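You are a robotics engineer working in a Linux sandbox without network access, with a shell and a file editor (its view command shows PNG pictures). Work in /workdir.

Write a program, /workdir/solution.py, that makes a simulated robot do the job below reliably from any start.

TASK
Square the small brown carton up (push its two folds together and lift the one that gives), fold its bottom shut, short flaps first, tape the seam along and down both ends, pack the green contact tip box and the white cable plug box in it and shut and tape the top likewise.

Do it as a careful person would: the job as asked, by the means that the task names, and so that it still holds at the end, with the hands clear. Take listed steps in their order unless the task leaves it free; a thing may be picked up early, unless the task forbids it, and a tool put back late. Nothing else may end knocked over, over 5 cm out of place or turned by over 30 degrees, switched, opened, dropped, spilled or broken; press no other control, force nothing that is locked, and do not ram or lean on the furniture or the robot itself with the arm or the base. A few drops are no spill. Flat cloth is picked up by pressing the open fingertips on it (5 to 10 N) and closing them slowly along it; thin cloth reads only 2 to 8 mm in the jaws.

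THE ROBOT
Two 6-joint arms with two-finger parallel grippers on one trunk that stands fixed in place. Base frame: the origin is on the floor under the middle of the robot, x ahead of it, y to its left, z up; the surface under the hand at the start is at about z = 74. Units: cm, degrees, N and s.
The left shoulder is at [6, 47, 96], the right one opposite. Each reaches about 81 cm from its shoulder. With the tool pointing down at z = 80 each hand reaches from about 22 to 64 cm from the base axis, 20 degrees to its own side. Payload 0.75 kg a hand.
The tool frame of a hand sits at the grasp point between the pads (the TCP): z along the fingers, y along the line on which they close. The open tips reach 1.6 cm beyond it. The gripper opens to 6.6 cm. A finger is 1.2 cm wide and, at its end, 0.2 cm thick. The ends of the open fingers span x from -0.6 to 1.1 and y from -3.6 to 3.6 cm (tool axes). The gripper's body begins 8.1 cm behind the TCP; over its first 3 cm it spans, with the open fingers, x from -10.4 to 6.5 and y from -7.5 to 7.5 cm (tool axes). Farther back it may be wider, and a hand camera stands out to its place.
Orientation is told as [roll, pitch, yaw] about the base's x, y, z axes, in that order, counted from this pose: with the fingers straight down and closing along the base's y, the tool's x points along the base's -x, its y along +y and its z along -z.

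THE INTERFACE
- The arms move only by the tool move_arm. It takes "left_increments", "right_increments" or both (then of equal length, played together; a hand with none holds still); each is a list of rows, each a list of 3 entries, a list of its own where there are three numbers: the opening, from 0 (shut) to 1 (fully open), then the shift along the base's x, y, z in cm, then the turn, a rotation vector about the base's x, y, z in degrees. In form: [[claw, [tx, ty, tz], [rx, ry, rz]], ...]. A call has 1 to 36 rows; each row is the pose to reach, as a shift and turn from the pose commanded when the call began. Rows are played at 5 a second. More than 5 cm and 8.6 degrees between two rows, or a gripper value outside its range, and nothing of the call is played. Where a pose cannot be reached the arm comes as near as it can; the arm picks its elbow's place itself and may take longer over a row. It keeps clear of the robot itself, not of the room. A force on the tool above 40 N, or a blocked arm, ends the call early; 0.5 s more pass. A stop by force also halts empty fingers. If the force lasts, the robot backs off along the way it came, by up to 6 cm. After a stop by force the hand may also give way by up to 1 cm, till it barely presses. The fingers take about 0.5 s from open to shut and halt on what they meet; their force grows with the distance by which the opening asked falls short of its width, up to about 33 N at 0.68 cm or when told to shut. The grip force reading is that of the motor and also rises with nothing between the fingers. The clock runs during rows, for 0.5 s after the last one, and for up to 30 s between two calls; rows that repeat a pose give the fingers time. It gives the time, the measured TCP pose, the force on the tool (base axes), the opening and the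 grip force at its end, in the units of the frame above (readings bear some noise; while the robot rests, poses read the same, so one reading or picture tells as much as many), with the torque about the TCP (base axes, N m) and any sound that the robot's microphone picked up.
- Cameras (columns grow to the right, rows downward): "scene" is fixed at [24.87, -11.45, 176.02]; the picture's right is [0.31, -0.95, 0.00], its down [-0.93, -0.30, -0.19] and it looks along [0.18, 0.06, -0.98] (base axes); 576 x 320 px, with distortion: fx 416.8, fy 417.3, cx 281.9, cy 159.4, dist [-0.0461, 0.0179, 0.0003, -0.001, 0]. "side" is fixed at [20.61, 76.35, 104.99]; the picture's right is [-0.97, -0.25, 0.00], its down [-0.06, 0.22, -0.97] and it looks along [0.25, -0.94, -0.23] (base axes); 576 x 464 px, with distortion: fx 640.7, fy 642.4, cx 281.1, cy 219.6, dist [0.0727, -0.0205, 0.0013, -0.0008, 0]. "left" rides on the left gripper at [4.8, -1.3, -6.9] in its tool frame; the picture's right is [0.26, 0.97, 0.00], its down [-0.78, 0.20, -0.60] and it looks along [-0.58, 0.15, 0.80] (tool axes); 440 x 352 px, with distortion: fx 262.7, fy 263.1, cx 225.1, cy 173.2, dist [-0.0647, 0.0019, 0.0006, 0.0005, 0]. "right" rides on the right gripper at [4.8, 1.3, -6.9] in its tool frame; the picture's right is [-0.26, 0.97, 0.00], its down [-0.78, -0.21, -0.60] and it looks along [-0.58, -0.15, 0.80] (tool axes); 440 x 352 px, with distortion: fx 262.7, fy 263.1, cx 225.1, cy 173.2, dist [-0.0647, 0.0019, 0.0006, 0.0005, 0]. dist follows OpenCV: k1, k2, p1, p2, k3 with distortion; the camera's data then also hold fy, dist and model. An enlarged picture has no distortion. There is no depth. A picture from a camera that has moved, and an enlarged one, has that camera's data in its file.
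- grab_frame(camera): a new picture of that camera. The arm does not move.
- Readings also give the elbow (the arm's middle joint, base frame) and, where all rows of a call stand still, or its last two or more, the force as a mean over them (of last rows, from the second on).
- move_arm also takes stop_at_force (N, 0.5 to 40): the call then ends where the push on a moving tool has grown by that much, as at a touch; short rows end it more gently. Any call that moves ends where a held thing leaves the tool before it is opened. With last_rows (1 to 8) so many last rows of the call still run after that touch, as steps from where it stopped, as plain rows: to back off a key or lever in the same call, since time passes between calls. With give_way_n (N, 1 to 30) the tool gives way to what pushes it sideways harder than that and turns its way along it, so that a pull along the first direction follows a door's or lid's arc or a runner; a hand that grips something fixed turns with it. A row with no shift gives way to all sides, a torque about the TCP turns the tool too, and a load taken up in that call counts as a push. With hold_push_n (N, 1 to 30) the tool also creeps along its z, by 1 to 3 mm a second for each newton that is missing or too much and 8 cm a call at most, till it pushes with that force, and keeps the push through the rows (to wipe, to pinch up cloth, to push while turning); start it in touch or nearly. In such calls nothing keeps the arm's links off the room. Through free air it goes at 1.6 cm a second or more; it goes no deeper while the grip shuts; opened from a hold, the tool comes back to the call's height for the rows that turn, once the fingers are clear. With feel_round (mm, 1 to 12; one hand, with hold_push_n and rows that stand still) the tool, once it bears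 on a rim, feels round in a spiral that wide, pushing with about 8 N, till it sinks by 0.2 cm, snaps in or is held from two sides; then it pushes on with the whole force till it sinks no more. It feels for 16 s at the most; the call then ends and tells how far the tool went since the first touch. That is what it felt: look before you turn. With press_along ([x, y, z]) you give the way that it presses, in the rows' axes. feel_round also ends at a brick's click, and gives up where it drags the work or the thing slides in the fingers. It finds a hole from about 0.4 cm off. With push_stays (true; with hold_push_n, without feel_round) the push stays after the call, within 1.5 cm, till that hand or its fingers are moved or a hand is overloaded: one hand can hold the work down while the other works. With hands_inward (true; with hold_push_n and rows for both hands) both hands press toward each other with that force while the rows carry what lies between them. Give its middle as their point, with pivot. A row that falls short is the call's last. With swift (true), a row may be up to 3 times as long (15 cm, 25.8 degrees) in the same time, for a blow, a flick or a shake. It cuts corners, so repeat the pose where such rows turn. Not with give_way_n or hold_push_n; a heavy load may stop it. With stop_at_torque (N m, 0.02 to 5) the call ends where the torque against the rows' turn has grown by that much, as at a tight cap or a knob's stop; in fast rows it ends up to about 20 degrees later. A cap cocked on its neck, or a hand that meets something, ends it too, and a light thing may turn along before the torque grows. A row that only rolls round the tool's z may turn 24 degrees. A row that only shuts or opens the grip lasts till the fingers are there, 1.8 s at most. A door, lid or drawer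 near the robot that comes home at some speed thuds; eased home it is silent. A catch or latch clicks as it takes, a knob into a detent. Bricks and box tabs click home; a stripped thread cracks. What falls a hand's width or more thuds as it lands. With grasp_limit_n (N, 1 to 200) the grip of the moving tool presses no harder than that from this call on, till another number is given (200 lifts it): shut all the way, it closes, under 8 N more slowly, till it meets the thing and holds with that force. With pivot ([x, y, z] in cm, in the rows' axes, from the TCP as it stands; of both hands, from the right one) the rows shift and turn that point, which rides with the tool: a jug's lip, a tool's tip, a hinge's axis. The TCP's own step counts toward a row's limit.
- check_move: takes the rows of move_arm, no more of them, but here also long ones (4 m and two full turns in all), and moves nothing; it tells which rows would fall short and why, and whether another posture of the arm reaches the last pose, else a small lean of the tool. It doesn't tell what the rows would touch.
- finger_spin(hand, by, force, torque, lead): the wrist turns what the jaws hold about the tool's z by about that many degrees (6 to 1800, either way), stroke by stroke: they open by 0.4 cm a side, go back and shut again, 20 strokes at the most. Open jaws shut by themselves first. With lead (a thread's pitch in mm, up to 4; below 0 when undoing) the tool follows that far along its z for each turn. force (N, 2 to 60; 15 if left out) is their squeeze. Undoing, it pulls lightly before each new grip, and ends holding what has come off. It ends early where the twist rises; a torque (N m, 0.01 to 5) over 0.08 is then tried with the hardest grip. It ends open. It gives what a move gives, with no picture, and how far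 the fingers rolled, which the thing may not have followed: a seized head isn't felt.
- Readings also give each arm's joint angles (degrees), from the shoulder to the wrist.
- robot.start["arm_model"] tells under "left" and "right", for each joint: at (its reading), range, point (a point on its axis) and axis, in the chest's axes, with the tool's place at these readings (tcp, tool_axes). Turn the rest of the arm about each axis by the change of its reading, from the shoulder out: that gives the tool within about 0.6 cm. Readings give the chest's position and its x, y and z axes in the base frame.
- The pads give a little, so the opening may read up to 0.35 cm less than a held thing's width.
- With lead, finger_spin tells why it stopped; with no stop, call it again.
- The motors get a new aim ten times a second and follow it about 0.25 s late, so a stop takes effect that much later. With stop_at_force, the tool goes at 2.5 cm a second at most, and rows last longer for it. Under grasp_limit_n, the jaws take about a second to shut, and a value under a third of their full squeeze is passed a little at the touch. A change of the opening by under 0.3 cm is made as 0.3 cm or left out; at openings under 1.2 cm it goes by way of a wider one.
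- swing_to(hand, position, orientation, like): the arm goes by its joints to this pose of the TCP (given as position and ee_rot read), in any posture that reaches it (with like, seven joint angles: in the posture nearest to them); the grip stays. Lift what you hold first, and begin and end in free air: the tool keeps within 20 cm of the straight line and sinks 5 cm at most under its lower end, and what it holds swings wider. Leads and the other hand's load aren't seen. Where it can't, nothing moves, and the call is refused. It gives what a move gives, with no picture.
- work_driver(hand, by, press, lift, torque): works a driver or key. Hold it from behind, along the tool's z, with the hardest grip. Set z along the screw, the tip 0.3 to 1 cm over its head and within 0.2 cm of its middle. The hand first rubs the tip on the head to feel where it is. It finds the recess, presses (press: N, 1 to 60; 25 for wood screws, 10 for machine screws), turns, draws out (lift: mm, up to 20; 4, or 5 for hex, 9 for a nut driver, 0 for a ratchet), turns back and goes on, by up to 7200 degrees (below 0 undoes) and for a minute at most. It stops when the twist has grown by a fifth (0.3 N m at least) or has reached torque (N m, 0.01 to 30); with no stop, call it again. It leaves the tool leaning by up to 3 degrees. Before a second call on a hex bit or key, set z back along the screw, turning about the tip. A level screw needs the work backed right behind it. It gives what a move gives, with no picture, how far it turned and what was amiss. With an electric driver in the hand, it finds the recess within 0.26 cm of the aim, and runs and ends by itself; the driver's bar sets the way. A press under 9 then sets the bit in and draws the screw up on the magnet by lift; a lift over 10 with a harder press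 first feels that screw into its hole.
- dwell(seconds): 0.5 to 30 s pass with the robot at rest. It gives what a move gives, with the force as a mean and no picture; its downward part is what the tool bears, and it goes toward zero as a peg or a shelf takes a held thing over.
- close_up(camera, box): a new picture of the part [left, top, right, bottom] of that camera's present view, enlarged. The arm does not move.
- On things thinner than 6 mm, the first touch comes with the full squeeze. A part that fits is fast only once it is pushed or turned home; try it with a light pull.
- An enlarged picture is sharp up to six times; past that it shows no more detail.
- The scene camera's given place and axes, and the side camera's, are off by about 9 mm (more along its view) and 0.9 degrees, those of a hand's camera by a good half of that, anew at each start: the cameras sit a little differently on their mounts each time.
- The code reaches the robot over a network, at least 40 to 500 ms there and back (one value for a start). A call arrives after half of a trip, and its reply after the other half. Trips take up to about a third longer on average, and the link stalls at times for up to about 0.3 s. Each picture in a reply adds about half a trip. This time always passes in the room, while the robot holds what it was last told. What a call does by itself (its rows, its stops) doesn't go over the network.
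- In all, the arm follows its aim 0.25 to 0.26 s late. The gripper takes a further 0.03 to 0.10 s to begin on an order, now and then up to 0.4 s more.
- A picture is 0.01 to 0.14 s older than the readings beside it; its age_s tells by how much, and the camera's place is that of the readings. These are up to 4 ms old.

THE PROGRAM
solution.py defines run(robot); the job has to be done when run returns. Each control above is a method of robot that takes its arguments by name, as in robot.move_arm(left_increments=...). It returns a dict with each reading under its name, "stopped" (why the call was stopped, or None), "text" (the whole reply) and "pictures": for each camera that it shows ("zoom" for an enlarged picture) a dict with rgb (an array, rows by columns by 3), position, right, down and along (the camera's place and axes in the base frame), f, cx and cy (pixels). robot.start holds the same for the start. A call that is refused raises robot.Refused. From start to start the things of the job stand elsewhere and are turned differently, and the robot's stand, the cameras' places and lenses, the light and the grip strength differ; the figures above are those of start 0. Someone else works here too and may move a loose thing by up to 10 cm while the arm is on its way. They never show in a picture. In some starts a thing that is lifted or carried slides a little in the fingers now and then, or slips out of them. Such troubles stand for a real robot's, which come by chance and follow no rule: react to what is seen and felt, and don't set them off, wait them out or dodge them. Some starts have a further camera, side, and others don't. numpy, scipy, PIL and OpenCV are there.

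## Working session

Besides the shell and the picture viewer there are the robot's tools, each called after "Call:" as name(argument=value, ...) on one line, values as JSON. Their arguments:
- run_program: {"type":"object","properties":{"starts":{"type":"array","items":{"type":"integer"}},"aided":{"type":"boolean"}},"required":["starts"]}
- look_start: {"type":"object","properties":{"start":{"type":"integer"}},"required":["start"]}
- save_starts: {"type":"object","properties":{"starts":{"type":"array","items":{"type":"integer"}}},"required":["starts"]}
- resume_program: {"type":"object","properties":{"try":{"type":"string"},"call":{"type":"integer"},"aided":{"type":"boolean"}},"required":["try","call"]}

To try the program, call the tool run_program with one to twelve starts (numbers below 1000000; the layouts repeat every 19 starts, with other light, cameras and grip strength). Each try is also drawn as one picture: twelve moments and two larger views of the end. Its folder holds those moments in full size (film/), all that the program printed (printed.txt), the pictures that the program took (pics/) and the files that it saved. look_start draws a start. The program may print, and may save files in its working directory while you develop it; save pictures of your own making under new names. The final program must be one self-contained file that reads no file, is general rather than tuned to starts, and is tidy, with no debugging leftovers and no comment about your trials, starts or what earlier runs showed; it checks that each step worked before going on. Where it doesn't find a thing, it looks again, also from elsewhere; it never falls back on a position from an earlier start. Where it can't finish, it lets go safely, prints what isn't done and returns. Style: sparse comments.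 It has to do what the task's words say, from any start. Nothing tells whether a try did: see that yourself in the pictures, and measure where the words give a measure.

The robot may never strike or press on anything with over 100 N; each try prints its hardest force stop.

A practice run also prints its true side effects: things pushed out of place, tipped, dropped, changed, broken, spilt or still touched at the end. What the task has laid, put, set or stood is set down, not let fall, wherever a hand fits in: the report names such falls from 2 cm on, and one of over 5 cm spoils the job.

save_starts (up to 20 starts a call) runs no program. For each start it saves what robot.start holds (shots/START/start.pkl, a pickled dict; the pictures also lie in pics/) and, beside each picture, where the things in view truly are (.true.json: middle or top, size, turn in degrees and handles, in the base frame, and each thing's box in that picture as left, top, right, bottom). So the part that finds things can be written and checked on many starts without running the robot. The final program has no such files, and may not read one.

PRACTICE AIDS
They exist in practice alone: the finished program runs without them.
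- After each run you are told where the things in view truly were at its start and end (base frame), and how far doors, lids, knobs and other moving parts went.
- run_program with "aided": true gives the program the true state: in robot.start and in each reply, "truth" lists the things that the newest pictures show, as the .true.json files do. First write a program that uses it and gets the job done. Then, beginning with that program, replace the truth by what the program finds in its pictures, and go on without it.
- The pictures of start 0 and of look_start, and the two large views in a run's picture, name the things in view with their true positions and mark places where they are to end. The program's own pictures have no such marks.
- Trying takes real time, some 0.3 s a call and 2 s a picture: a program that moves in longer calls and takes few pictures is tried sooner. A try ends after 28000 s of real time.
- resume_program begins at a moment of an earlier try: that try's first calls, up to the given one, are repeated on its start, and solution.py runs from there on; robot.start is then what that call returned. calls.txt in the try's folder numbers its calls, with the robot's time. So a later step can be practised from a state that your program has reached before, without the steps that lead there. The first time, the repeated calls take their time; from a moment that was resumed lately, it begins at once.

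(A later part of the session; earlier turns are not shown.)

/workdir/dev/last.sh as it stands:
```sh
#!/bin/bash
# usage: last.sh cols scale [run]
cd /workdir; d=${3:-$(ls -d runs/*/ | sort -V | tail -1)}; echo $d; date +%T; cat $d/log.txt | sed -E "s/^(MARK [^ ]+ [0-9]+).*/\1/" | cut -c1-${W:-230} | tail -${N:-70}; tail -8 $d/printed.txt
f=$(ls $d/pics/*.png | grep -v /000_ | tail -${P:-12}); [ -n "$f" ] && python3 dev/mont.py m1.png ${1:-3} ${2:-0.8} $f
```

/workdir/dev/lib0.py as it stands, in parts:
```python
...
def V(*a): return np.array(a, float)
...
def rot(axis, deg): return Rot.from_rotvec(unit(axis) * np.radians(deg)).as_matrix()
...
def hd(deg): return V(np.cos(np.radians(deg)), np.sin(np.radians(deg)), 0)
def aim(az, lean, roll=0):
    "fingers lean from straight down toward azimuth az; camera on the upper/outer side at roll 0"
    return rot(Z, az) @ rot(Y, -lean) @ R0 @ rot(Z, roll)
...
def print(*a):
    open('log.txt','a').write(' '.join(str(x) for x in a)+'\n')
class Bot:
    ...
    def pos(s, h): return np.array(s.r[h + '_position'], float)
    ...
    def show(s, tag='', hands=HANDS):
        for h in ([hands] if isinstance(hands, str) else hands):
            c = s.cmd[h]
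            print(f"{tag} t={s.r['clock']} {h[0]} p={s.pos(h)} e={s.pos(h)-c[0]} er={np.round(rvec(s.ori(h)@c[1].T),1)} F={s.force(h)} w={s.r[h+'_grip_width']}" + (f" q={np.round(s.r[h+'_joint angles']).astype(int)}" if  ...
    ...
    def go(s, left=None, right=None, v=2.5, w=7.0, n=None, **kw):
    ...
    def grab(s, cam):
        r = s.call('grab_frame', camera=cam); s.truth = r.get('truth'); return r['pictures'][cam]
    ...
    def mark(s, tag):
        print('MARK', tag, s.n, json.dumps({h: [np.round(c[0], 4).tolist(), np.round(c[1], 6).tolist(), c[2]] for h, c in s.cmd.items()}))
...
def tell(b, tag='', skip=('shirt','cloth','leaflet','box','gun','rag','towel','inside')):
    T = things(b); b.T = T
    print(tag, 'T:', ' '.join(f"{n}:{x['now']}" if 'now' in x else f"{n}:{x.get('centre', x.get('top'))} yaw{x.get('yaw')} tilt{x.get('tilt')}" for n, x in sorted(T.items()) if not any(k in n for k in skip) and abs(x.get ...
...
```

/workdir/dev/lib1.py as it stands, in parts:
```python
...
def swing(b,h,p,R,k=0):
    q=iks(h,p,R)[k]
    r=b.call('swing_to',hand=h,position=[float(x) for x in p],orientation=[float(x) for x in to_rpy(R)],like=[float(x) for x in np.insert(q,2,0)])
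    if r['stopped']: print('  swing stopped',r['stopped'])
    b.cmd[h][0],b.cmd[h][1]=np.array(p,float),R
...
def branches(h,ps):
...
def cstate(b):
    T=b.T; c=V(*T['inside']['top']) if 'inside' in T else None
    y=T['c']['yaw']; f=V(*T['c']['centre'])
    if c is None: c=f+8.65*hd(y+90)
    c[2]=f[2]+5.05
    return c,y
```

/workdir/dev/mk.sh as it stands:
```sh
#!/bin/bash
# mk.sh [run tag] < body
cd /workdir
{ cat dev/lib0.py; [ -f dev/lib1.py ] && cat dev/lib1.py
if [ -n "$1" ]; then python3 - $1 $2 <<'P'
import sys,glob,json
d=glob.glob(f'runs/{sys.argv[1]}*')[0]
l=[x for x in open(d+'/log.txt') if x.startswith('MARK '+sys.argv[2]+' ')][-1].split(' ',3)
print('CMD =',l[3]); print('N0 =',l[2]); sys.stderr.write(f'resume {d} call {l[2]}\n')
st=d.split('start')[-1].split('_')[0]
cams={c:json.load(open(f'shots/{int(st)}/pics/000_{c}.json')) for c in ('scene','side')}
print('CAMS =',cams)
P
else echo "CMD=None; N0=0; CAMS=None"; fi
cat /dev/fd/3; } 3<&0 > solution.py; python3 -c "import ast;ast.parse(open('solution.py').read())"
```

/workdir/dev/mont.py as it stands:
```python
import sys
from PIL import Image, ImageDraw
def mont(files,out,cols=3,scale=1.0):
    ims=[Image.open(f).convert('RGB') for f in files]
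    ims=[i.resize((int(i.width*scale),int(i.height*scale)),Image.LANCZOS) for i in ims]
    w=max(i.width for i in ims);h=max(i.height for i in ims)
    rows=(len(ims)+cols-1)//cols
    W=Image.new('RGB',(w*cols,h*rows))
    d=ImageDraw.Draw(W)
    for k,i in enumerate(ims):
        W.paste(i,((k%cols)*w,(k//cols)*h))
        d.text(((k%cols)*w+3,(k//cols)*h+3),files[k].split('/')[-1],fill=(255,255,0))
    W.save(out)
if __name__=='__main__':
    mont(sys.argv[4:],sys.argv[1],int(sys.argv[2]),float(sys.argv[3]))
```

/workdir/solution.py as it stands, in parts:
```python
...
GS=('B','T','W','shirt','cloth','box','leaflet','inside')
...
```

```bash
cd /workdir; P=9 dev/last.sh 3 0.8
```

```text
runs/021_start0/
23:15:23
 T: backB:-1.4 c:[31.0, -4.4, 87.6] yaw-95.0 tilt90 frontB:-1.4 frontT:1.3 leftB:71.5 leftW:87.8 rightB:73.7 rightW:87.8
down t=139.3 r p=[ 41.06 -18.57  99.66] e=[ 0.06  0.13 -0.14] er=[-0.5  0.1  0.2] F=[ 2.   2.9 11.5] w=0.26
 T: c:[42.1, -1.9, 87.6] yaw177.0 tilt90 frontB:-1.4 frontT:1.1 leftB:71.4 leftW:89.0 rightB:73.5 rightW:89.0
[ 41.7  -10.6   92.65] 177.0
MARK yawed 111
[(28, 46, 0), (28, 46, 1)]
[(53, 47, 0), (34, 47, 1)]
(-3, 6, 50) t=148.9 l p=[42.49  2.13 99.29] e=[ 0.13  0.12 -0.39] er=[ 0.6  0.2 -0. ] F=[ 1.4 -0.6  2.5] w=0.0
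(-3, 6, 50) t=148.9 r p=[ 41.06 -23.38  99.54] e=[ 0.02 -0.17 -0.14] er=[-0.2  0.1  0.2] F=[ 0.  -0.3  2.2] w=0.0
 T: c:[42.1, -1.9, 87.6] yaw177.0 tilt90 frontB:-1.4 frontT:1.1 leftB:71.4 leftW:89.0 rightB:73.5 rightW:89.0
(2, 5.5, 50) t=150.8 l p=[43.35 -1.21 98.11] e=[ 1.25  1.77 -1.07] er=[1.8 0.2 1.4] F=[-5.5 22.2  0.9] w=0.0
(2, 5.5, 50) t=150.8 r p=[ 41.79 -19.92  98.43] e=[ 0.49 -1.7  -0.75] er=[-1.3  0.3 -1.2] F=[ -6.4 -19.3   1.3] w=0.0
 T: backB:7.9 c:[42.1, -1.8, 87.6] yaw177.0 tilt90 frontB:7.4 frontT:1.1 leftB:71.5 leftW:89.8 rightB:73.5 rightW:89.8
(4, 4.2, 50) t=152.1 l p=[46.01 -1.13 96.81] e=[ 4.02  3.85 -1.07] er=[ 2.3 -0.4  4.2] F=[-2.4 33.2  2.5] w=0.0
(4, 4.2, 50) t=152.1 r p=[ 43.14 -19.98  96.87] e=[ 1.73 -3.76 -1.01] er=[-2.5 -0.1 -3.4] F=[ -7.8 -33.2   4.6] w=0.0
 T: backB:7.8 backT:-0.8 c:[42.5, -1.5, 87.6] yaw174.0 tilt90 frontB:7.8 frontT:1.7 leftB:71.7 leftW:89.9 rightB:73.5 rightW:89.9
(5.3, 2, 50) t=153.4 l p=[48.33 -0.54 94.49] e=[ 6.4   5.74 -1.19] er=[ 2.6 -0.7  6.8] F=[ 0.4 34.   2.9] w=0.0
(5.3, 2, 50) t=153.4 r p=[ 44.36 -19.69  94.93] e=[ 2.89 -4.77 -0.75] er=[-2.1 -0.3 -5.1] F=[ -3.2 -34.1   5.2] w=0.0
 T: backB:7.3 c:[43.2, -0.5, 87.6] yaw169.0 tilt90 frontB:7.8 frontT:2.9 leftB:71.8 leftW:90.0 rightB:73.5 rightW:90.0
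  stopped: stopped in row 3 (left hand): the arm was blocked (hand on something outside); the commanded pose is now the measured one
(5.5, 0, 50) t=154.6 l p=[48.95 -0.32 93.82] e=[0. 0. 0.] er=[0. 0. 0.] F=[ 1.2  0.7 -1.5] w=0.0
(5.5, 0, 50) t=154.6 r p=[ 44.41 -19.77  94.07] e=[0. 0. 0.] er=[0. 0. 0.] F=[-3.5 -1.8 -1.9] w=0.0
 T: backB:2.1 c:[43.4, -0.1, 87.6] yaw168.0 tilt90 frontB:2.2 frontT:1.8 leftB:71.5 leftW:90.1 rightB:73.4 rightW:90.1
  stopped: stopped in row 10 (left hand): the arm was blocked (hand on something outside); the commanded pose is now the measured one
(5.5, -1, 50) t=157.2 l p=[50.7   0.95 93.43] e=[0. 0. 0.] er=[0. 0. 0.] F=[ 3.9 -2.8  0.8] w=0.0
(5.5, -1, 50) t=157.2 r p=[ 42.89 -17.25  93.6 ] e=[0. 0. 0.] er=[0. 0. 0.] F=[-0.7 -0.6 -0.5] w=0.0
 T: backB:1.5 c:[45.8, 2.8, 87.6] yaw152.0 tilt90 frontB:1.5 frontT:1.4 leftB:71.4 leftW:91.0 rightB:73.4 rightW:91.0
MARK long 126
 T: backB:1.4 c:[45.1, -0.5, 87.6] yaw150.0 tilt90 frontB:1.4 frontT:1.1 leftB:71.3 leftW:88.2 rightB:73.2 rightW:88.2
```

View /workdir/m1.png

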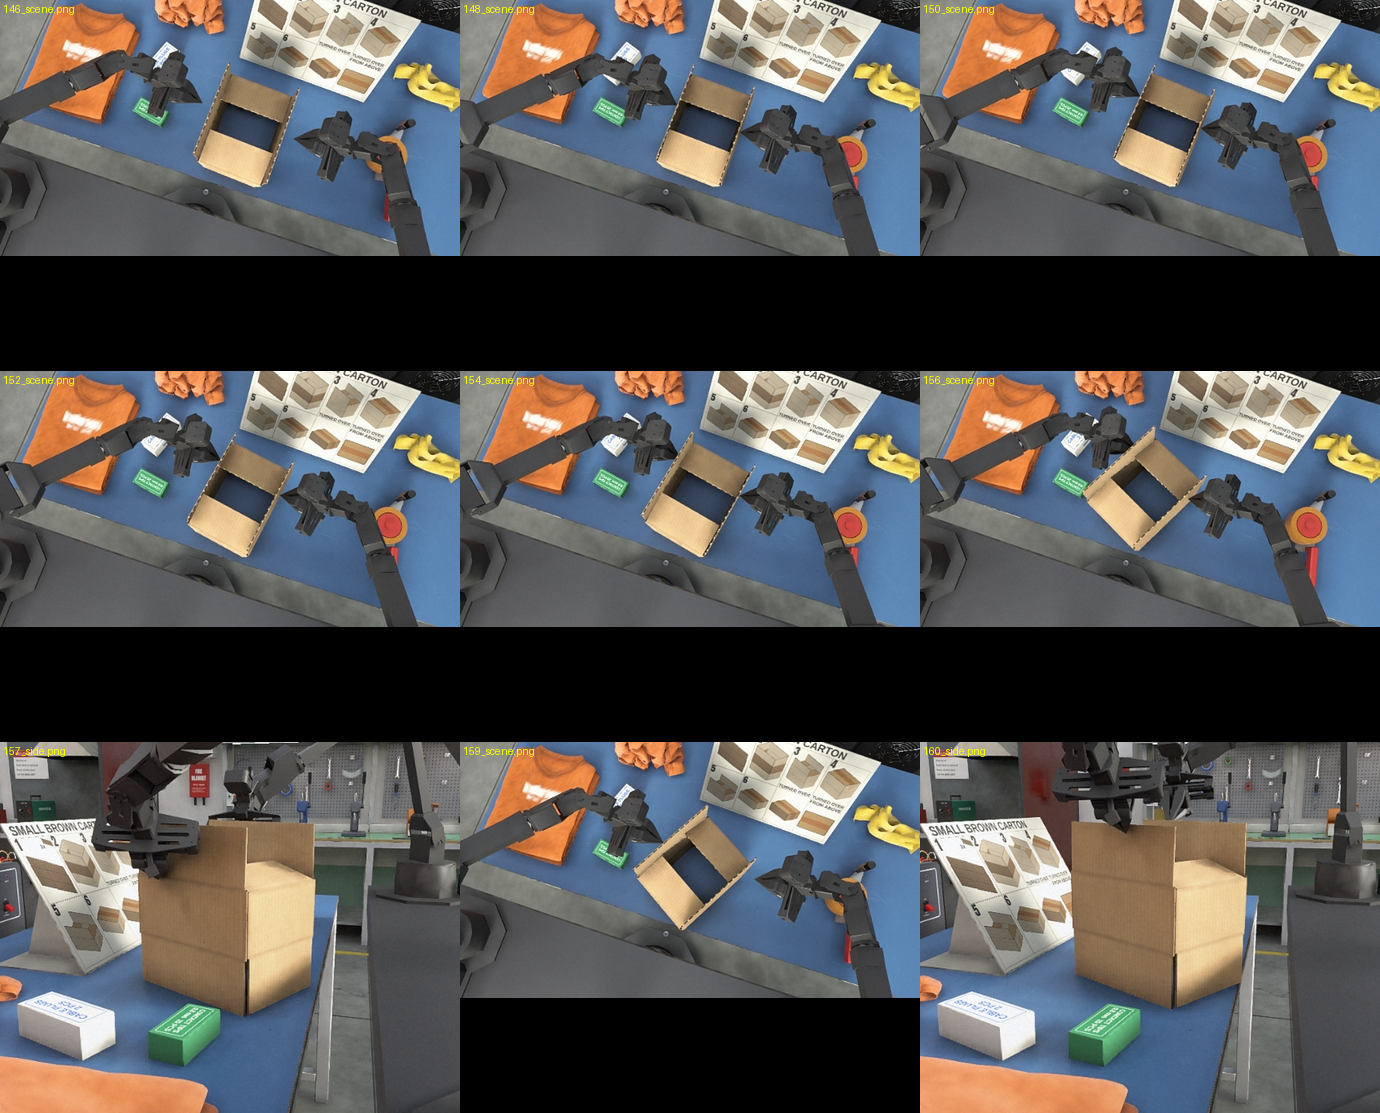

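```bash
cd /workdir
dev/mk.sh 020 short <<'E'
def run(robot):
    b=Bot(robot)
    b.go(left=(b.pos('left')+V(0,5,5),),right=(b.pos('right')+V(0,-2,10),))
    b.grab('scene'); tell(b); c,y=cstate(b); a=hd(y); u=hd(y+90); print(c,y)
    Hn=c+8.55*u
    def A(phi,g,back=0,dz=0):
        M=rot(a,phi); R=aim(y,75)
        return (Hn+M@(-9.3*a+Z*6-R[:,2]*back)+Z*dz,M@R,g)
    print(A(30,0)[0]-A(0,0)[0])
    def Bp(s,z):
        R=rot(u,10)@aim(y+90+180,0); return (c-3.5*u+s*a+Z*z-1.6*R[:,2],R,0)
    print(Bp(0,0)[1][:,2])
    ps=[A(0,1,7),A(0,1),A(20,0),A(45,0)]; r=branches('left',ps); print([x[:3] for x in r]); swing(b,'left',*ps[0][:2],r[0][2])
    ps=[Bp(0,12),Bp(-5.5,4),Bp(-5.5,-1),Bp(5.5,-1)]; r=branches('right',ps); print([x[:3] for x in r]); swing(b,'right',*ps[0][:2],r[0][2])
    b.go(left=[A(0,0.7,7),A(0,0.7)]); b.go(left=A(0,0),n=3); b.show('pinch','left'); b.grab('side'); tell(b)
    b.go(left=A(25,0,dz=-1),w=4); b.show('twist','left'); b.grab('side'); tell(b)
    b.mark('twist')
    b.go(right=[Bp(-5.5,5),Bp(-5.5,-1.7)],v=1.5); b.show('X'); b.grab('side'); tell(b)
    b.go(right=[Bp(-5.5,5),Bp(5.5,5)],v=1.5); b.grab('side'); tell(b)
    b.go(right=[Bp(5.5,-1.7)],v=1.5); b.show('Y'); b.grab('side'); tell(b)
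    b.go(left=A(40,0,dz=-1),w=4); b.show('twist','left'); b.grab('side'); tell(b)
    b.go(right=[Bp(5.5,12)],v=1.5); b.grab('scene'); tell(b)
    b.mark('ratchet')
E
```

```text
resume runs/020_start0 call 101
```

Call:
resume_program(try="020_start0", call=101, aided=true)

```text
start 0: the program ran to its end; ended at 151 s after 19 calls; force stops 0; side effects: sp carton back bottom is still touched; picture: runs/022_start0/film.png
truly, at the start (base frame, cm): small brown carton middle [46.1, -7.1, 74.2], turned -90.0 degrees; green contact tip box middle [40.8, 17.8, 75.7], turned 77.0 degrees; small brown carton inside top [41.7, -7.1, 82.8], turned -90.0 degrees; white cable plug box middle [56.5, 21.0, 76.2], turned -20.0 degrees; small brown carton left bottom flap middle [37.1, -3.7, 74.9], turned to 0.0 degrees (shut 90.0, open 0.0); small brown carton left wall middle [46.1, -3.6, 74.9], turned to 2.0 degrees (shut 90.0, open 0.0); small brown carton front bottom flap middle [36.8, -7.2, 74.2], turned to 0.0 degrees (shut 90.0, open 0.0); small brown carton back bottom flap middle [36.9, -24.2, 75.2], turned to 0.0 degrees (shut 90.0, open 0.0); small brown carton left top flap middle [55.1, -3.5, 74.9], turned to 0.0 degrees (shut 90.0, open 0.0); folded orange t-shirt middle [51.0, 46.6, 76.9], turned -89.0 degrees; folded orange t-shirt middle [51.6, 45.8, 74.9], turned -91.0 degrees; small brown carton back wall middle [46.3, -24.1, 75.2], turned to 178.0 degrees (shut 90.0, open 0.0); small brown carton front top flap middle [55.5, -7.1, 74.2], turned to 0.0 degrees (shut 90.0, open 0.0)
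truly, at the end (base frame, cm): small brown carton middle [31.5, -6.3, 87.6], turned -92.0 degrees; green contact tip box middle [40.7, 18.8, 75.7], turned 79.0 degrees; small brown carton inside top [40.2, -6.5, 92.1], turned -92.0 degrees; white cable plug box middle [56.5, 21.0, 76.2], turned -20.0 degrees; small brown carton left bottom flap middle [40.5, 1.4, 92.6], turned to 86.3 degrees (shut 90.0, open 0.0); small brown carton front bottom flap middle [31.4, -6.3, 97.0], turned to -1.3 degrees (shut 90.0, open 0.0); small brown carton back bottom flap middle [46.3, -6.6, 96.1], turned to 37.1 degrees (shut 90.0, open 0.0); small brown carton left wall middle [40.6, 5.7, 87.6], turned to 90.1 degrees (shut 90.0, open 0.0); small brown carton right bottom flap middle [40.0, -14.4, 92.6], turned to 85.9 degrees (shut 90.0, open 0.0); small brown carton back wall middle [48.9, -6.7, 87.6], turned to 89.9 degrees (shut 90.0, open 0.0); small brown carton right wall middle [39.9, -18.7, 87.6], turned to 90.1 degrees (shut 90.0, open 0.0); small brown carton left top flap middle [40.6, 5.7, 78.6], turned to -0.0 degrees (shut 90.0, open 0.0); small brown carton back top flap middle [48.7, -6.7, 78.3], turned to 3.1 degrees (shut 90.0, open 0.0); small brown carton front top flap middle [31.5, -6.3, 78.3], turned to -0.7 degrees (shut 90.0, open 0.0); carton leaflet middle [75.2, -23.2, 87.3], turned -93.0 degrees; orange t-shirt middle [80.7, 20.8, 78.4], its own corners (two of the hem, then the upper outer ends) [[71.3, 20.0, 74.3], [81.7, 22.7, 74.2], [72.6, 7.9, 75.2], [73.8, 26.7, 74.1]], the middle of its top edge [91.7, 17.6, 74.4], 12% lying open
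truly, parts that move: small brown carton left bottom flap turns from 90 (shut) to 0 (open) degrees: 0 at the start, 0 to 102.6 on the way, 86.3 at the end; small brown carton left wall turns from 90 (shut) to 0 (open) degrees: 2 at the start, 2 to 91.4 on the way, 90.1 at the end; small brown carton front bottom flap turns from 90 (shut) to 0 (open) degrees: 0 at the start, -1.4 to 0 on the way, -1.3 at the end; small brown carton back bottom flap turns from 90 (shut) to 0 (open) degrees: 0 at the start, -1.6 to 37.1 on the way, 37.1 at the end; small brown carton left top flap turns from 90 (shut) to 0 (open) degrees: 0 at the start, 0 to 0 on the way, -0 at the end; small brown carton back wall turns from 90 (shut) to 0 (open) degrees: 178 at the start, 88.6 to 178 on the way, 89.9 at the end; small brown carton front top flap turns from 90 (shut) to 0 (open) degrees: 0 at the start, -0.7 to 4.5 on the way, -0.7 at the end; small brown carton right bottom flap turns from 90 (shut) to 0 (open) degrees: 73.7 at the start, 73.6 to 101.2 on the way, 85.9 at the end
```

```bash
cd /workdir; P=7 dev/last.sh 4 0.6
```

```text
runs/022_start0/
23:21:32
 T: backB:-1.4 c:[31.0, -4.4, 87.6] yaw-95.0 tilt90 frontB:-1.4 frontT:1.3 leftB:71.5 leftW:87.8 rightB:73.7 rightW:87.8
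[39.6  -5.2  92.65] -95.0
[-2.99  0.26 -0.8 ]
[ 0.02  0.17 -0.98]
[(31, 53, 0), (-1, 53, 1)]
[(31, 64, 0), (0, 64, 1)]
pinch t=136.3 l p=[48.74  3.54 97.65] e=[-0.19  0.22 -1.  ] er=[ 0.9  0.5 -0. ] F=[-6.8  3.9  0.7] w=0.26
 T: backB:-1.6 c:[30.6, -4.6, 87.7] yaw-94.0 tilt90 frontB:-1.4 frontT:1.3 leftB:71.5 leftW:87.5 rightB:73.6 rightW:87.5
twist t=138.3 l p=[46.98  3.71 97.53] e=[0.58 0.17 0.44] er=[-1.2  2.8  0.9] F=[ 7.  -1.2 10.9] w=0.55
 T: backB:8.1 backT:-3.1 c:[30.6, -6.0, 87.6] yaw-92.0 tilt90 frontB:-1.3 frontT:4.5 leftB:71.5 leftW:89.7 rightB:73.9 rightW:89.7
MARK twist 110
X t=141.2 l p=[46.85  3.7  97.41] e=[0.45 0.16 0.32] er=[-1.   1.8  0.7] F=[2.3 1.4 9.4] w=0.41
X t=141.2 r p=[36.65  0.15 92.66] e=[ 0.08 -0.16  0.13] er=[-0.1  0.  -0.4] F=[2.1 2.  4.7] w=0.0
 T: backB:13.7 c:[30.9, -6.4, 87.6] yaw-92.0 tilt90 frontB:-1.3 frontT:1.3 leftB:102.6 leftW:91.3 rightB:74.4 rightW:91.3
 T: backB:14.4 c:[31.0, -6.4, 87.6] yaw-92.0 tilt90 frontB:-1.3 frontT:1.1 leftB:85.8 leftW:91.4 rightB:74.6 rightW:91.4
Y t=146.2 l p=[46.67  3.66 97.29] e=[0.27 0.12 0.2 ] er=[-0.8  1.7  0.5] F=[0.8 1.3 8.1] w=0.32
Y t=146.2 r p=[ 35.58 -10.65  92.73] e=[-0.03  0.    0.2 ] er=[-0.2  0.1 -0.1] F=[1.2 0.8 3.5] w=0.0
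 T: backB:17.4 c:[31.1, -6.4, 87.6] yaw-92.0 tilt90 frontB:-1.3 leftB:85.5 leftW:91.1 rightB:99.9 rightW:91.1
twist t=148.0 l p=[45.25  3.52 96.45] e=[ 0.16 -0.14  0.2 ] er=[-0.8  1.   0.1] F=[2.6 0.9 9.1] w=0.26
 T: backB:36.3 backT:2.9 c:[31.5, -6.3, 87.6] yaw-92.0 tilt90 frontB:-1.3 frontT:-0.7 leftB:86.4 leftW:90.2 rightB:101.2 rightW:90.2
 T: backB:37.1 backT:3.1 c:[31.5, -6.3, 87.6] yaw-92.0 tilt90 frontB:-1.3 frontT:-0.7 leftB:86.3 leftW:90.1 rightB:85.9 rightW:90.1
MARK ratchet 120
```

View /workdir/m1.png

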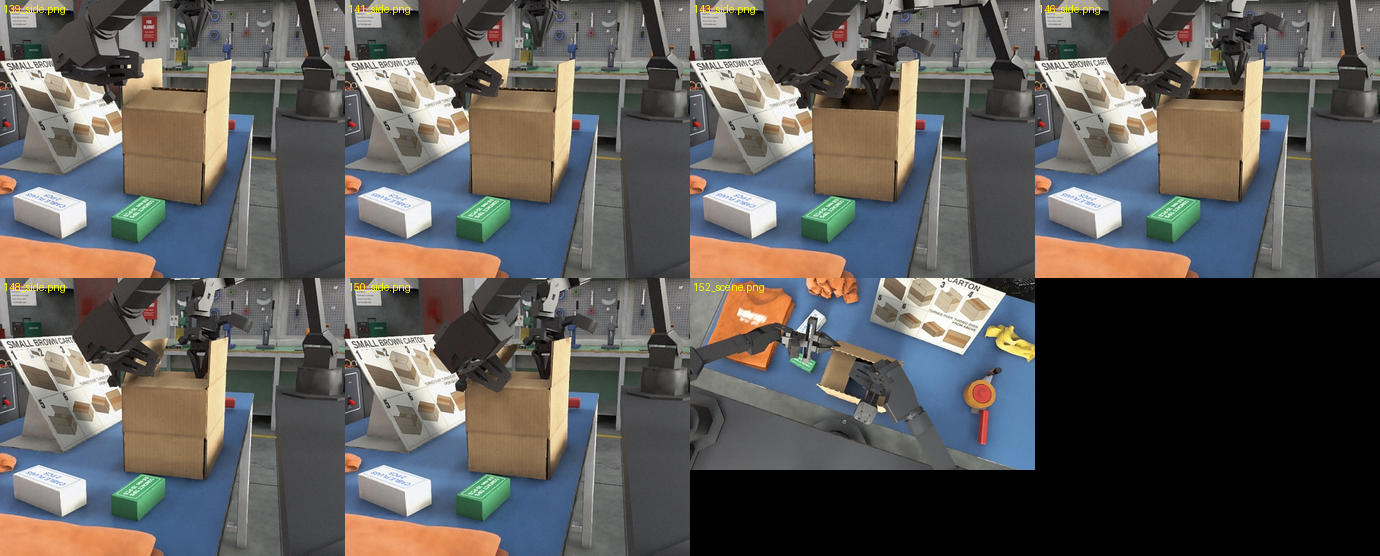

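```bash
cd /workdir
dev/mk.sh 022 ratchet <<'E'
def run(robot):
    b=Bot(robot)
    c=V(39.6,-5.2,92.65); y=-95; a=hd(y); u=hd(y+90)
    Hn=c+8.55*u
    def A(phi,g,back=0,dz=0):
        M=rot(a,phi); R=aim(y,75)
        return (Hn+M@(-9.3*a+Z*6-R[:,2]*back)+Z*dz,M@R,g)
    b.go(right=(b.pos('right')+V(-3,-8,2),))
    b.go(left=[A(55,0,dz=-.5),A(72,0)],w=4); b.show('twist','left'); b.grab('scene'); tell(b)
    b.go(left=A(40,0),w=4); b.go(left=A(40,0.3),n=2); b.go(left=[A(40,0.3,7),(V(44,22,104),aim(-60,50),1)]); b.grab('scene'); tell(b)
    c,y=cstate(b); c[2]=87.6
    def Q(c,yaw,g,up=0): 
        R=aim(yaw+90+180-90+180,0); return (c+hd(yaw-90)*8.7+Z*(12.2+up),R,g)
    c1=V(41,-10,90.5)
    W=[Q(c,y,0.6,6),Q(c,y,0.6)]; W2=[Q(c+Z*3,y,0)]+[Q(c+Z*3+(c1-c-Z*3)*t,y*(1-t),0) for t in np.linspace(.1,1,10)]
    r=branches('right',W+W2); print([x[:3] for x in r]); swing(b,'right',*W[0][:2],r[0][2])
    b.go(right=W); b.go(right=(None,None,0),n=3); b.go(right=W2)
    b.go(right=Q(V(41,-10,87.6),0,0),v=0.8); b.go(right=(None,None,0.6),n=3)
    b.go(right=[(b.cmd['right'][0]+V(0,0,6),),(V(40,-32,105),)])
    b.grab('scene'); tell(b); c,y=cstate(b); print(c,y)
    b.mark('yawed')
    f=hd(y); l=hd(y+90)
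    def tip(d,z,lean=50):
        R=aim(y+90,lean); return (c+3*f-l*(8.4-d)+Z*z-1.6*R[:,2],R,0)
    def Lh(t,up=0,r=6.8):
        R=aim(y-45,50,180); t=np.radians(t); T1=c-2*f+l*(8.5-r*np.sin(t))+Z*(r*np.cos(t)+up+0.3)
        return (T1-3.45*hd(y+45)-1.6*R[:,2],R,1)
    ps=[Lh(20,5),Lh(20),Lh(50),Lh(90,-2)]; r=branches('left',ps); print([x[:3] for x in r]); swing(b,'left',*ps[0][:2],r[0][2])
    path=[(-6,12),(-3,6),(2,5.5),(4,4.2),(5.3,2),(5.5,0),(5.5,-1)]
    ps=[tip(*x) for x in path]; r=branches('right',ps); print([x[:3] for x in r]); swing(b,'right',*ps[0][:2],r[0][2])
    Ls=[Lh(20,5),Lh(20),Lh(28),Lh(35),Lh(45),Lh(55),Lh(60)]
    for x,L in zip(path[1:],Ls[1:]):
        b.go(right=tip(*x),left=L,v=1.0); b.show(x); b.grab('scene'); tell(b)
    b.go(left=[Lh(75),Lh(90),Lh(90,-2)],v=1); b.show('L'); b.grab('side'); tell(b)
    b.go(right=tip(-6,10)); b.grab('scene'); tell(b); b.grab('side')
    b.mark('shut')
E
```

```text
resume runs/022_start0 call 120
```

Call:
resume_program(try="022_start0", call=120, aided=true)

```text
start 0: the program ran to its end; ended at 198 s after 34 calls; force stops 0; side effects: sp carton left bottom is still touched; sp carton back bottom is still touched; picture: runs/023_start0/film.png
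truly, at the start (base frame, cm): small brown carton middle [46.1, -7.1, 74.2], turned -90.0 degrees; green contact tip box middle [40.8, 17.8, 75.7], turned 77.0 degrees; small brown carton inside top [41.7, -7.1, 82.8], turned -90.0 degrees; white cable plug box middle [56.5, 21.0, 76.2], turned -20.0 degrees; small brown carton left bottom flap middle [37.1, -3.7, 74.9], turned to 0.0 degrees (shut 90.0, open 0.0); small brown carton left wall middle [46.1, -3.6, 74.9], turned to 2.0 degrees (shut 90.0, open 0.0); small brown carton front bottom flap middle [36.8, -7.2, 74.2], turned to 0.0 degrees (shut 90.0, open 0.0); small brown carton back bottom flap middle [36.9, -24.2, 75.2], turned to 0.0 degrees (shut 90.0, open 0.0); small brown carton left top flap middle [55.1, -3.5, 74.9], turned to 0.0 degrees (shut 90.0, open 0.0); folded orange t-shirt middle [51.0, 46.6, 76.9], turned -89.0 degrees; folded orange t-shirt middle [51.6, 45.8, 74.9], turned -91.0 degrees; small brown carton back wall middle [46.3, -24.1, 75.2], turned to 178.0 degrees (shut 90.0, open 0.0); small brown carton front top flap middle [55.5, -7.1, 74.2], turned to 0.0 degrees (shut 90.0, open 0.0)
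truly, at the end (base frame, cm): small brown carton middle [42.9, -14.4, 87.6], turned 24.0 degrees; green contact tip box middle [40.7, 18.8, 75.7], turned 79.0 degrees; small brown carton inside top [39.5, -6.4, 92.1], turned 24.0 degrees; white cable plug box middle [56.5, 21.0, 76.2], turned -20.0 degrees; small brown carton left bottom flap middle [32.6, -9.6, 92.3], turned to 90.3 degrees (shut 90.0, open 0.0); small brown carton left wall middle [28.5, -11.2, 87.6], turned to 88.0 degrees (shut 90.0, open 0.0); small brown carton back bottom flap middle [38.2, -2.2, 92.7], turned to 90.3 degrees (shut 90.0, open 0.0); small brown carton front bottom flap middle [42.9, -14.3, 97.0], turned to 1.5 degrees (shut 90.0, open 0.0); small brown carton back wall middle [36.5, 1.8, 87.6], turned to 92.0 degrees (shut 90.0, open 0.0); small brown carton right bottom flap middle [46.9, -3.1, 92.3], turned to 90.0 degrees (shut 90.0, open 0.0); small brown carton left top flap middle [28.5, -11.2, 78.6], turned to 0.0 degrees (shut 90.0, open 0.0); small brown carton front top flap middle [42.9, -14.4, 78.3], turned to -0.4 degrees (shut 90.0, open 0.0); small brown carton right wall middle [50.9, -1.4, 87.6], turned to 88.0 degrees (shut 90.0, open 0.0); small brown carton back top flap middle [36.5, 1.7, 78.3], turned to 1.2 degrees (shut 90.0, open 0.0); small brown carton right top flap middle [50.9, -1.5, 78.7], turned to -0.1 degrees (shut 90.0, open 0.0); red tape gun middle [46.1, -54.4, 76.9], turned 8.0 degrees
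truly, parts that move: small brown carton left bottom flap turns from 90 (shut) to 0 (open) degrees: 0 at the start, 0 to 102.6 on the way, 90.3 at the end; small brown carton left wall turns from 90 (shut) to 0 (open) degrees: 2 at the start, 2 to 91.4 on the way, 88 at the end; small brown carton front bottom flap turns from 90 (shut) to 0 (open) degrees: 0 at the start, -2.6 to 5.7 on the way, 1.5 at the end; small brown carton back bottom flap turns from 90 (shut) to 0 (open) degrees: 0 at the start, -1.6 to 90.3 on the way, 90.3 at the end; small brown carton left top flap turns from 90 (shut) to 0 (open) degrees: 0 at the start, 0 to 0 on the way, 0 at the end; small brown carton back wall turns from 90 (shut) to 0 (open) degrees: 178 at the start, 88.6 to 178 on the way, 92 at the end; small brown carton front top flap turns from 90 (shut) to 0 (open) degrees: 0 at the start, -1.2 to 4.5 on the way, -0.4 at the end; small brown carton right bottom flap turns from 90 (shut) to 0 (open) degrees: 73.7 at the start, 73.6 to 101.2 on the way, 90 at the end
```

```bash
cd /workdir; P=12 dev/last.sh 4 0.6
```

```text
runs/023_start0/
23:24:14
twist t=154.6 l p=[43.35  3.86 94.13] e=[ 0.11  0.04 -0.37] er=[0.4 1.1 0.3] F=[ 0.5 -0.6  3.3] w=0.26
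 T: backB:67.3 backT:1.5 c:[32.3, -6.3, 87.7] yaw-89.0 tilt90 frontB:-1.3 frontT:-0.8 leftB:88.3 leftW:89.6 rightB:88.6 rightW:89.6
 T: backB:31.8 c:[31.6, -5.9, 87.6] yaw-87.0 tilt90 frontB:-1.3 frontT:1.2 leftB:84.8 leftW:89.6 rightB:86.0 rightW:89.6
[(25, 89, 0)]
 T: backB:31.3 backT:0.7 c:[39.3, -20.0, 87.6] yaw-2.0 tilt90 frontB:-1.2 leftB:84.8 leftW:89.6 rightB:85.9 rightW:89.6
[ 39.5  -11.3   92.65] -2.0
MARK yawed 135
[(29, 25, 0), (21, 25, 1)]
[(52, 50, 0), (31, 50, 1)]
(-3, 6) t=187.2 l p=[34.47 -6.34 99.96] e=[ 0.11  0.18 -0.41] er=[0.7 0.6 0.3] F=[ 1.7 -1.1  3. ] w=6.61
(-3, 6) t=187.2 r p=[ 42.01 -24.17  99.62] e=[-0.05 -0.15 -0.06] er=[-0.3  0.  -0. ] F=[ 0.2 -0.1  2.7] w=0.0
 T: backB:31.3 backT:0.7 c:[39.3, -20.0, 87.6] yaw-2.0 tilt90 frontB:-1.2 leftB:84.8 leftW:89.6 rightB:85.9 rightW:89.6
(2, 5.5) t=189.1 l p=[34.54 -6.8  98.98] e=[ 0.21  0.58 -1.  ] er=[1.  0.7 0.8] F=[-3.4  8.8  0.2] w=6.61
(2, 5.5) t=189.1 r p=[ 42.   -19.65  98.45] e=[-0.23 -0.62 -0.73] er=[-0.9  0.4 -0. ] F=[-4.8 -5.6  0.7] w=0.0
 T: backB:36.7 backT:0.9 c:[40.8, -18.7, 87.6] yaw4.0 tilt90 frontB:5.7 leftB:85.3 leftW:89.3 rightB:86.8 rightW:89.4
(4, 4.2) t=190.4 l p=[34.57 -7.45 98.56] e=[ 0.27  0.64 -0.99] er=[1.1 0.5 0.7] F=[-3.6 11.2  0. ] w=6.61
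(4, 4.2) t=190.4 r p=[ 42.26 -17.88  97.27] e=[-0.04 -0.85 -0.61] er=[-0.9  0.4 -0.4] F=[-4.1 -6.   1. ] w=0.0
 T: backB:51.4 backT:0.9 c:[43.0, -16.6, 87.6] yaw17.0 tilt90 frontB:5.5 leftB:86.3 leftW:88.6 rightB:88.5 rightW:88.6
(5.3, 2) t=191.9 l p=[34.47 -8.46 98.01] e=[ 0.2   0.54 -0.78] er=[1.  0.4 0.6] F=[-4.1 10.2  2.5] w=6.61
(5.3, 2) t=191.9 r p=[ 42.61 -16.5   95.41] e=[ 0.26 -0.77 -0.27] er=[-0.7  0.  -0.8] F=[ 0.9 -6.4  2.3] w=0.0
 T: backB:63.3 backT:1.1 c:[43.0, -15.0, 87.6] yaw22.0 tilt90 frontB:4.9 leftB:87.3 leftW:88.1 rightB:89.1 rightW:88.1
(5.5, 0) t=193.2 l p=[34.62 -9.14 97.24] e=[ 0.38  0.62 -0.64] er=[ 1.1 -0.   0.6] F=[-2.   8.6  3.3] w=6.61
(5.5, 0) t=193.2 r p=[ 42.64 -16.    93.6 ] e=[ 0.29 -0.47 -0.08] er=[-0.4 -0.1 -0.5] F=[ 2.4 -2.9  2.7] w=0.0
 T: backB:66.3 backT:1.7 c:[42.9, -14.4, 87.6] yaw23.0 tilt90 frontB:2.1 leftB:87.4 leftW:87.8 rightB:89.2 rightW:87.8
(5.5, -1) t=194.1 l p=[34.64 -9.49 96.89] e=[ 0.41  0.59 -0.49] er=[1.1 0.  0.6] F=[-1.6  8.3  3.6] w=6.61
(5.5, -1) t=194.1 r p=[ 42.69 -15.85  93.03] e=[ 0.34 -0.32  0.35] er=[ 0.1 -0.4 -0.5] F=[ 0.1 -3.2  6.9] w=0.0
 T: backB:67.9 backT:2.2 c:[42.9, -14.3, 87.6] yaw24.0 tilt90 frontB:1.5 frontT:-1.2 leftB:87.6 leftW:87.8 rightB:89.2 rightW:87.8
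L t=196.0 l p=[ 34.88 -10.97  93.52] e=[0.68 0.02 1.54] er=[-0.7 -1.5  0.2] F=[-0.7  2.9 13.3] w=6.61
L t=196.0 r p=[ 42.72 -15.88  92.99] e=[ 0.37 -0.35  0.31] er=[ 0.2 -0.3 -0.6] F=[-0.7 -5.6 10. ] w=0.0
 T: backB:90.3 backT:1.8 c:[42.9, -14.3, 87.6] yaw24.0 tilt90 frontB:1.5 frontT:-1.0 leftB:90.0 leftW:88.0 rightB:90.0 rightW:88.0
 T: backB:90.3 backT:1.2 c:[42.9, -14.4, 87.6] yaw24.0 tilt90 frontB:1.5 leftB:90.3 leftW:88.0 rightB:90.0 rightW:88.0
MARK shut 154
```

View /workdir/m1.png

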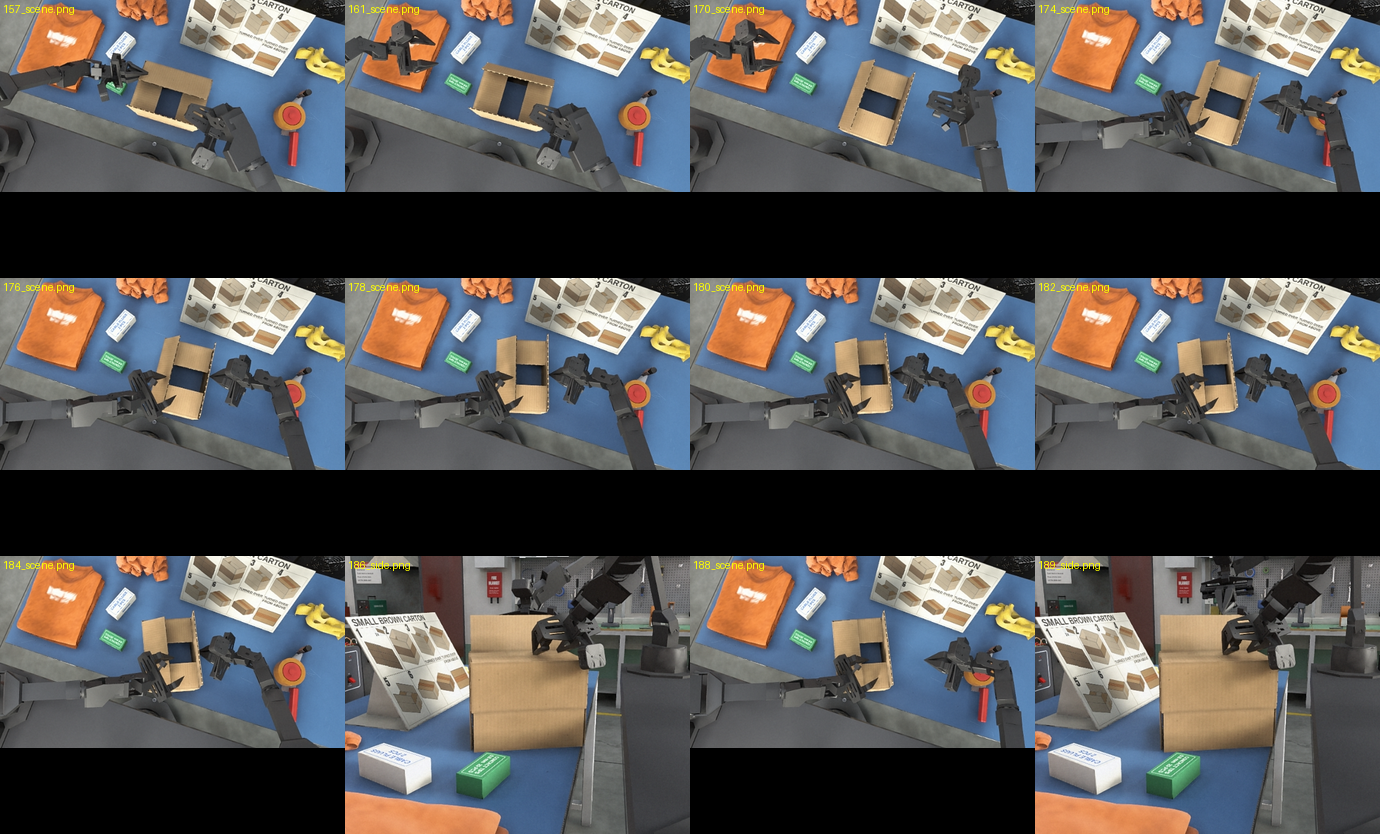

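```bash
cd /workdir; dev/mk.sh 023 yawed <<'E'
def run(robot):
    b=Bot(robot)
    c=V(39.5,-11.3,92.65); y=-2
    f=hd(y); l=hd(y+90)
    def tip(d,z,lean=50):
        R=aim(y+90,lean); return (c+4*f-l*(8.4-d)+Z*z-1.6*R[:,2],R,0)
    def Lh(t,up=0,r=5.8,g=0):
        R=aim(y-50,50,180); t=np.radians(t); T1=c+0*f+l*(8.5-r*np.sin(t))+Z*(r*np.cos(t)+up+0.3)
        return (T1-g*3.3*hd(y+40)-1.6*R[:,2],R,g)
    ps=[Lh(10,5),Lh(15),Lh(50),Lh(90,-2)]; r=branches('left',ps); print([x[:3] for x in r]); swing(b,'left',*ps[0][:2],r[0][2])
    path=[(-6,12),(-3,6),(2,5.5),(4,4.2),(5.3,2),(5.5,0),(5.5,-2)]
    ps=[tip(*x) for x in path]; r=branches('right',ps); print([x[:3] for x in r]); swing(b,'right',*ps[0][:2],r[0][2])
    b.go(left=[Lh(15),Lh(30),Lh(45),Lh(60),Lh(75),Lh(90),Lh(90,-2.2)],v=1); b.show('L','left'); b.grab('scene'); tell(b)
    b.go(right=ps[1:],v=1); b.show('R'); b.grab('scene'); tell(b)
    b.go(left=[Lh(90,1),Lh(90,1,6,1),Lh(90,-2,6,1)],v=1); b.show('L'); b.grab('scene'); tell(b)
    b.go(right=tip(-6,10)); b.grab('scene'); tell(b); b.grab('side')
    b.mark('shut')
    b.go(right=(V(40,-45,100),)); b.grab('scene'); tell(b,skip=GS); print(b.T['red tape gun'])
E
grep -n "def run" -A28 runs/006_start17/solution.py; cat runs/006_start17/log.txt | cut -c1-200 | head -30
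```

```text
105:def run(robot):
106-    b=Bot(robot); b.showq=True
107-    Hc=V(42.5,-57.4,76.9); u=hd(-10); v=hd(80)
108-    G=np.column_stack([u,v,Z]); O=Hc+G@V(12.8,2.8,0)   # roll centre
109-    al=15
110-    R=aim(-10,al); P=Hc+u*4.0+Z*(-0.9)
111-    b.go(right=(P+Z*12,R,1))
112-    b.go(right=(P,R,1)); b.show('at','right')
113-    b.go(right=(P,R,0),n=4); b.show('shut','right')
114-    b.zoom_at('side',O-u*4,40); tell(b,skip=('B','T','W','shirt'))
115-    b.go(right=(P+Z*10,R,0),v=1); b.show('up','right')
116-    b.zoom_at('side',O-u*4+Z*6,40); tell(b,skip=('B','T','W','shirt'))
117-    roller=O+G@V(10.35,-6.1,0)
118-    Rg=G.T@R; pg=G.T@(P-roller)
119-    def gun(p,s,phi):
120-        w=np.cross(Z,s); Gm=rot(w,0)@np.column_stack([-Z,-s,w]); Gm=rot(w,-phi)@Gm
121-        return (p+Gm@pg,Gm@Rg,0)
122-    s=hd(135)
123-    print(gun(V(50,-28,85),s,-30))
124-    b.go(right=(P+Z*30,R,0))
125-    b.go(right=gun(V(50,-32,86),s,-20),w=5); b.show('over','right')
126-    b.grab('side'); tell(b,skip=('B','T','W','shirt'))
127-    b.grab('right')
128-    b.mark('held')
at t=5.6 r p=[ 46.21 -58.1   76.59] e=[-0.23 -0.01  0.59] er=[ 0.6 -0.4  0.4] F=[0.  1.7 3. ] w=6.6 q=[-17  27   0 117   7  21 -13]
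shut t=7.5 r p=[ 46.23 -58.21  76.54] e=[-0.21 -0.12  0.54] er=[ 0.8 -0.5 -0.1] F=[0.4 0.1 4.9] w=2.25 q=[-17  27   0 117   7  21 -13]
 TRUTH c:[50.1, -22.5, 74.2] yaw-84.0 tilt0; green contact tip box:[42.6, 16.6, 75.7] yaw-147.0 tilt0; inside:[45.7, -23.0, 82.8] yaw-84.0 tiltNone; lens cloth:[81.4, -66.6, 75.7] yawNone tiltNone; re
up t=10.7 r p=[ 45.46 -57.9   84.32] e=[-0.98  0.19 -1.68] er=[1.5 2.4 0.2] F=[ 0.3 -0.9 -7.7] w=2.19 q=[-17  16   0 115   4  38 -10]
 TRUTH c:[50.1, -22.0, 74.2] yaw-85.0 tilt0; green contact tip box:[42.6, 16.6, 75.7] yaw-147.0 tilt0; inside:[45.7, -22.4, 82.8] yaw-85.0 tiltNone; lens cloth:[81.4, -66.6, 75.7] yawNone tiltNone; re
(array([ 45.89, -22.61, 103.23]), array([[-0.16,  0.61,  0.77],
       [ 0.52, -0.61,  0.59],
       [ 0.84,  0.5 , -0.22]]), 0)
over t=19.3 r p=[ 48.57 -28.92 103.92] e=[ 0.37  0.01 -1.2 ] er=[-1.2  3.4 -0.9] F=[ 5.2  0.4 -4.7] w=2.16 q=[ 12  -5   0 128 117  29  32]
 TRUTH c:[50.1, -22.0, 74.2] yaw-85.0 tilt0; green contact tip box:[42.6, 16.6, 75.7] yaw-147.0 tilt0; inside:[45.7, -22.4, 82.8] yaw-85.0 tiltNone; red tape gun:[52.9, -28.1, 99.3] yaw10.0 tilt111; w
MARK held 10 {"left": [[35.25, 3.62, 101.23], [[-0.99996, 0.001852, -0.008705], [0.001745, 0.999924, 0.012232], [0.008727, 0.012217, -0.999887]], 0.9984871406959152], "right": [[48.1978, -28.925, 105.resume runs/023_start0 call 135
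```

Call:
resume_program(try="023_start0", call=135, aided=true)

```text
start 0: the program ran to its end; ended at 203 s after 13 calls; force stops 0; side effects: sp carton left bottom is still touched; sp carton back bottom is still touched; picture: runs/024_start0/film.png
truly, at the start (base frame, cm): small brown carton middle [46.1, -7.1, 74.2], turned -90.0 degrees; green contact tip box middle [40.8, 17.8, 75.7], turned 77.0 degrees; small brown carton inside top [41.7, -7.1, 82.8], turned -90.0 degrees; white cable plug box middle [56.5, 21.0, 76.2], turned -20.0 degrees; small brown carton left bottom flap middle [37.1, -3.7, 74.9], turned to 0.0 degrees (shut 90.0, open 0.0); small brown carton left wall middle [46.1, -3.6, 74.9], turned to 2.0 degrees (shut 90.0, open 0.0); small brown carton front bottom flap middle [36.8, -7.2, 74.2], turned to 0.0 degrees (shut 90.0, open 0.0); small brown carton back bottom flap middle [36.9, -24.2, 75.2], turned to 0.0 degrees (shut 90.0, open 0.0); small brown carton left top flap middle [55.1, -3.5, 74.9], turned to 0.0 degrees (shut 90.0, open 0.0); folded orange t-shirt middle [51.0, 46.6, 76.9], turned -89.0 degrees; folded orange t-shirt middle [51.6, 45.8, 74.9], turned -91.0 degrees; small brown carton back wall middle [46.3, -24.1, 75.2], turned to 178.0 degrees (shut 90.0, open 0.0); small brown carton front top flap middle [55.5, -7.1, 74.2], turned to 0.0 degrees (shut 90.0, open 0.0)
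truly, at the end (base frame, cm): small brown carton middle [42.7, -14.7, 87.6], turned 14.0 degrees; green contact tip box middle [40.7, 18.8, 75.7], turned 79.0 degrees; small brown carton inside top [40.6, -6.3, 92.1], turned 14.0 degrees; white cable plug box middle [56.5, 21.0, 76.2], turned -20.0 degrees; small brown carton left bottom flap middle [33.2, -8.2, 92.3], turned to 90.0 degrees (shut 90.0, open 0.0); small brown carton back bottom flap middle [39.9, -2.0, 92.7], turned to 90.3 degrees (shut 90.0, open 0.0); small brown carton front bottom flap middle [42.7, -14.6, 97.0], turned to 1.4 degrees (shut 90.0, open 0.0); small brown carton left wall middle [29.0, -9.2, 87.6], turned to 88.8 degrees (shut 90.0, open 0.0); small brown carton right bottom flap middle [48.4, -4.3, 92.3], turned to 90.0 degrees (shut 90.0, open 0.0); small brown carton back wall middle [38.9, 2.2, 87.6], turned to 91.2 degrees (shut 90.0, open 0.0); small brown carton left top flap middle [29.0, -9.2, 78.6], turned to 0.6 degrees (shut 90.0, open 0.0); small brown carton front top flap middle [42.7, -14.6, 78.3], turned to 1.7 degrees (shut 90.0, open 0.0); small brown carton right wall middle [52.6, -3.3, 87.6], turned to 88.8 degrees (shut 90.0, open 0.0); small brown carton back top flap middle [38.9, 2.0, 78.3], turned to 2.1 degrees (shut 90.0, open 0.0); small brown carton right top flap middle [52.6, -3.4, 78.6], turned to -0.1 degrees (shut 90.0, open 0.0); red tape gun middle [46.1, -54.4, 76.9], turned 8.0 degrees
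truly, parts that move: small brown carton left bottom flap turns from 90 (shut) to 0 (open) degrees: 0 at the start, 0 to 90 on the way, 90 at the end; small brown carton left wall turns from 90 (shut) to 0 (open) degrees: 2 at the start, 2 to 90.1 on the way, 88.8 at the end; small brown carton front bottom flap turns from 90 (shut) to 0 (open) degrees: 0 at the start, -2.6 to 2.1 on the way, 1.4 at the end; small brown carton back bottom flap turns from 90 (shut) to 0 (open) degrees: 0 at the start, 0 to 90.3 on the way, 90.3 at the end; small brown carton left top flap turns from 90 (shut) to 0 (open) degrees: 0 at the start, 0 to 0.6 on the way, 0.6 at the end; small brown carton back wall turns from 90 (shut) to 0 (open) degrees: 178 at the start, 89.9 to 178 on the way, 91.2 at the end; small brown carton front top flap turns from 90 (shut) to 0 (open) degrees: 0 at the start, -3.4 to 1.7 on the way, 1.7 at the end; small brown carton right bottom flap turns from 90 (shut) to 0 (open) degrees: 85.9 at the start, 85.9 to 90 on the way, 90 at the end
```

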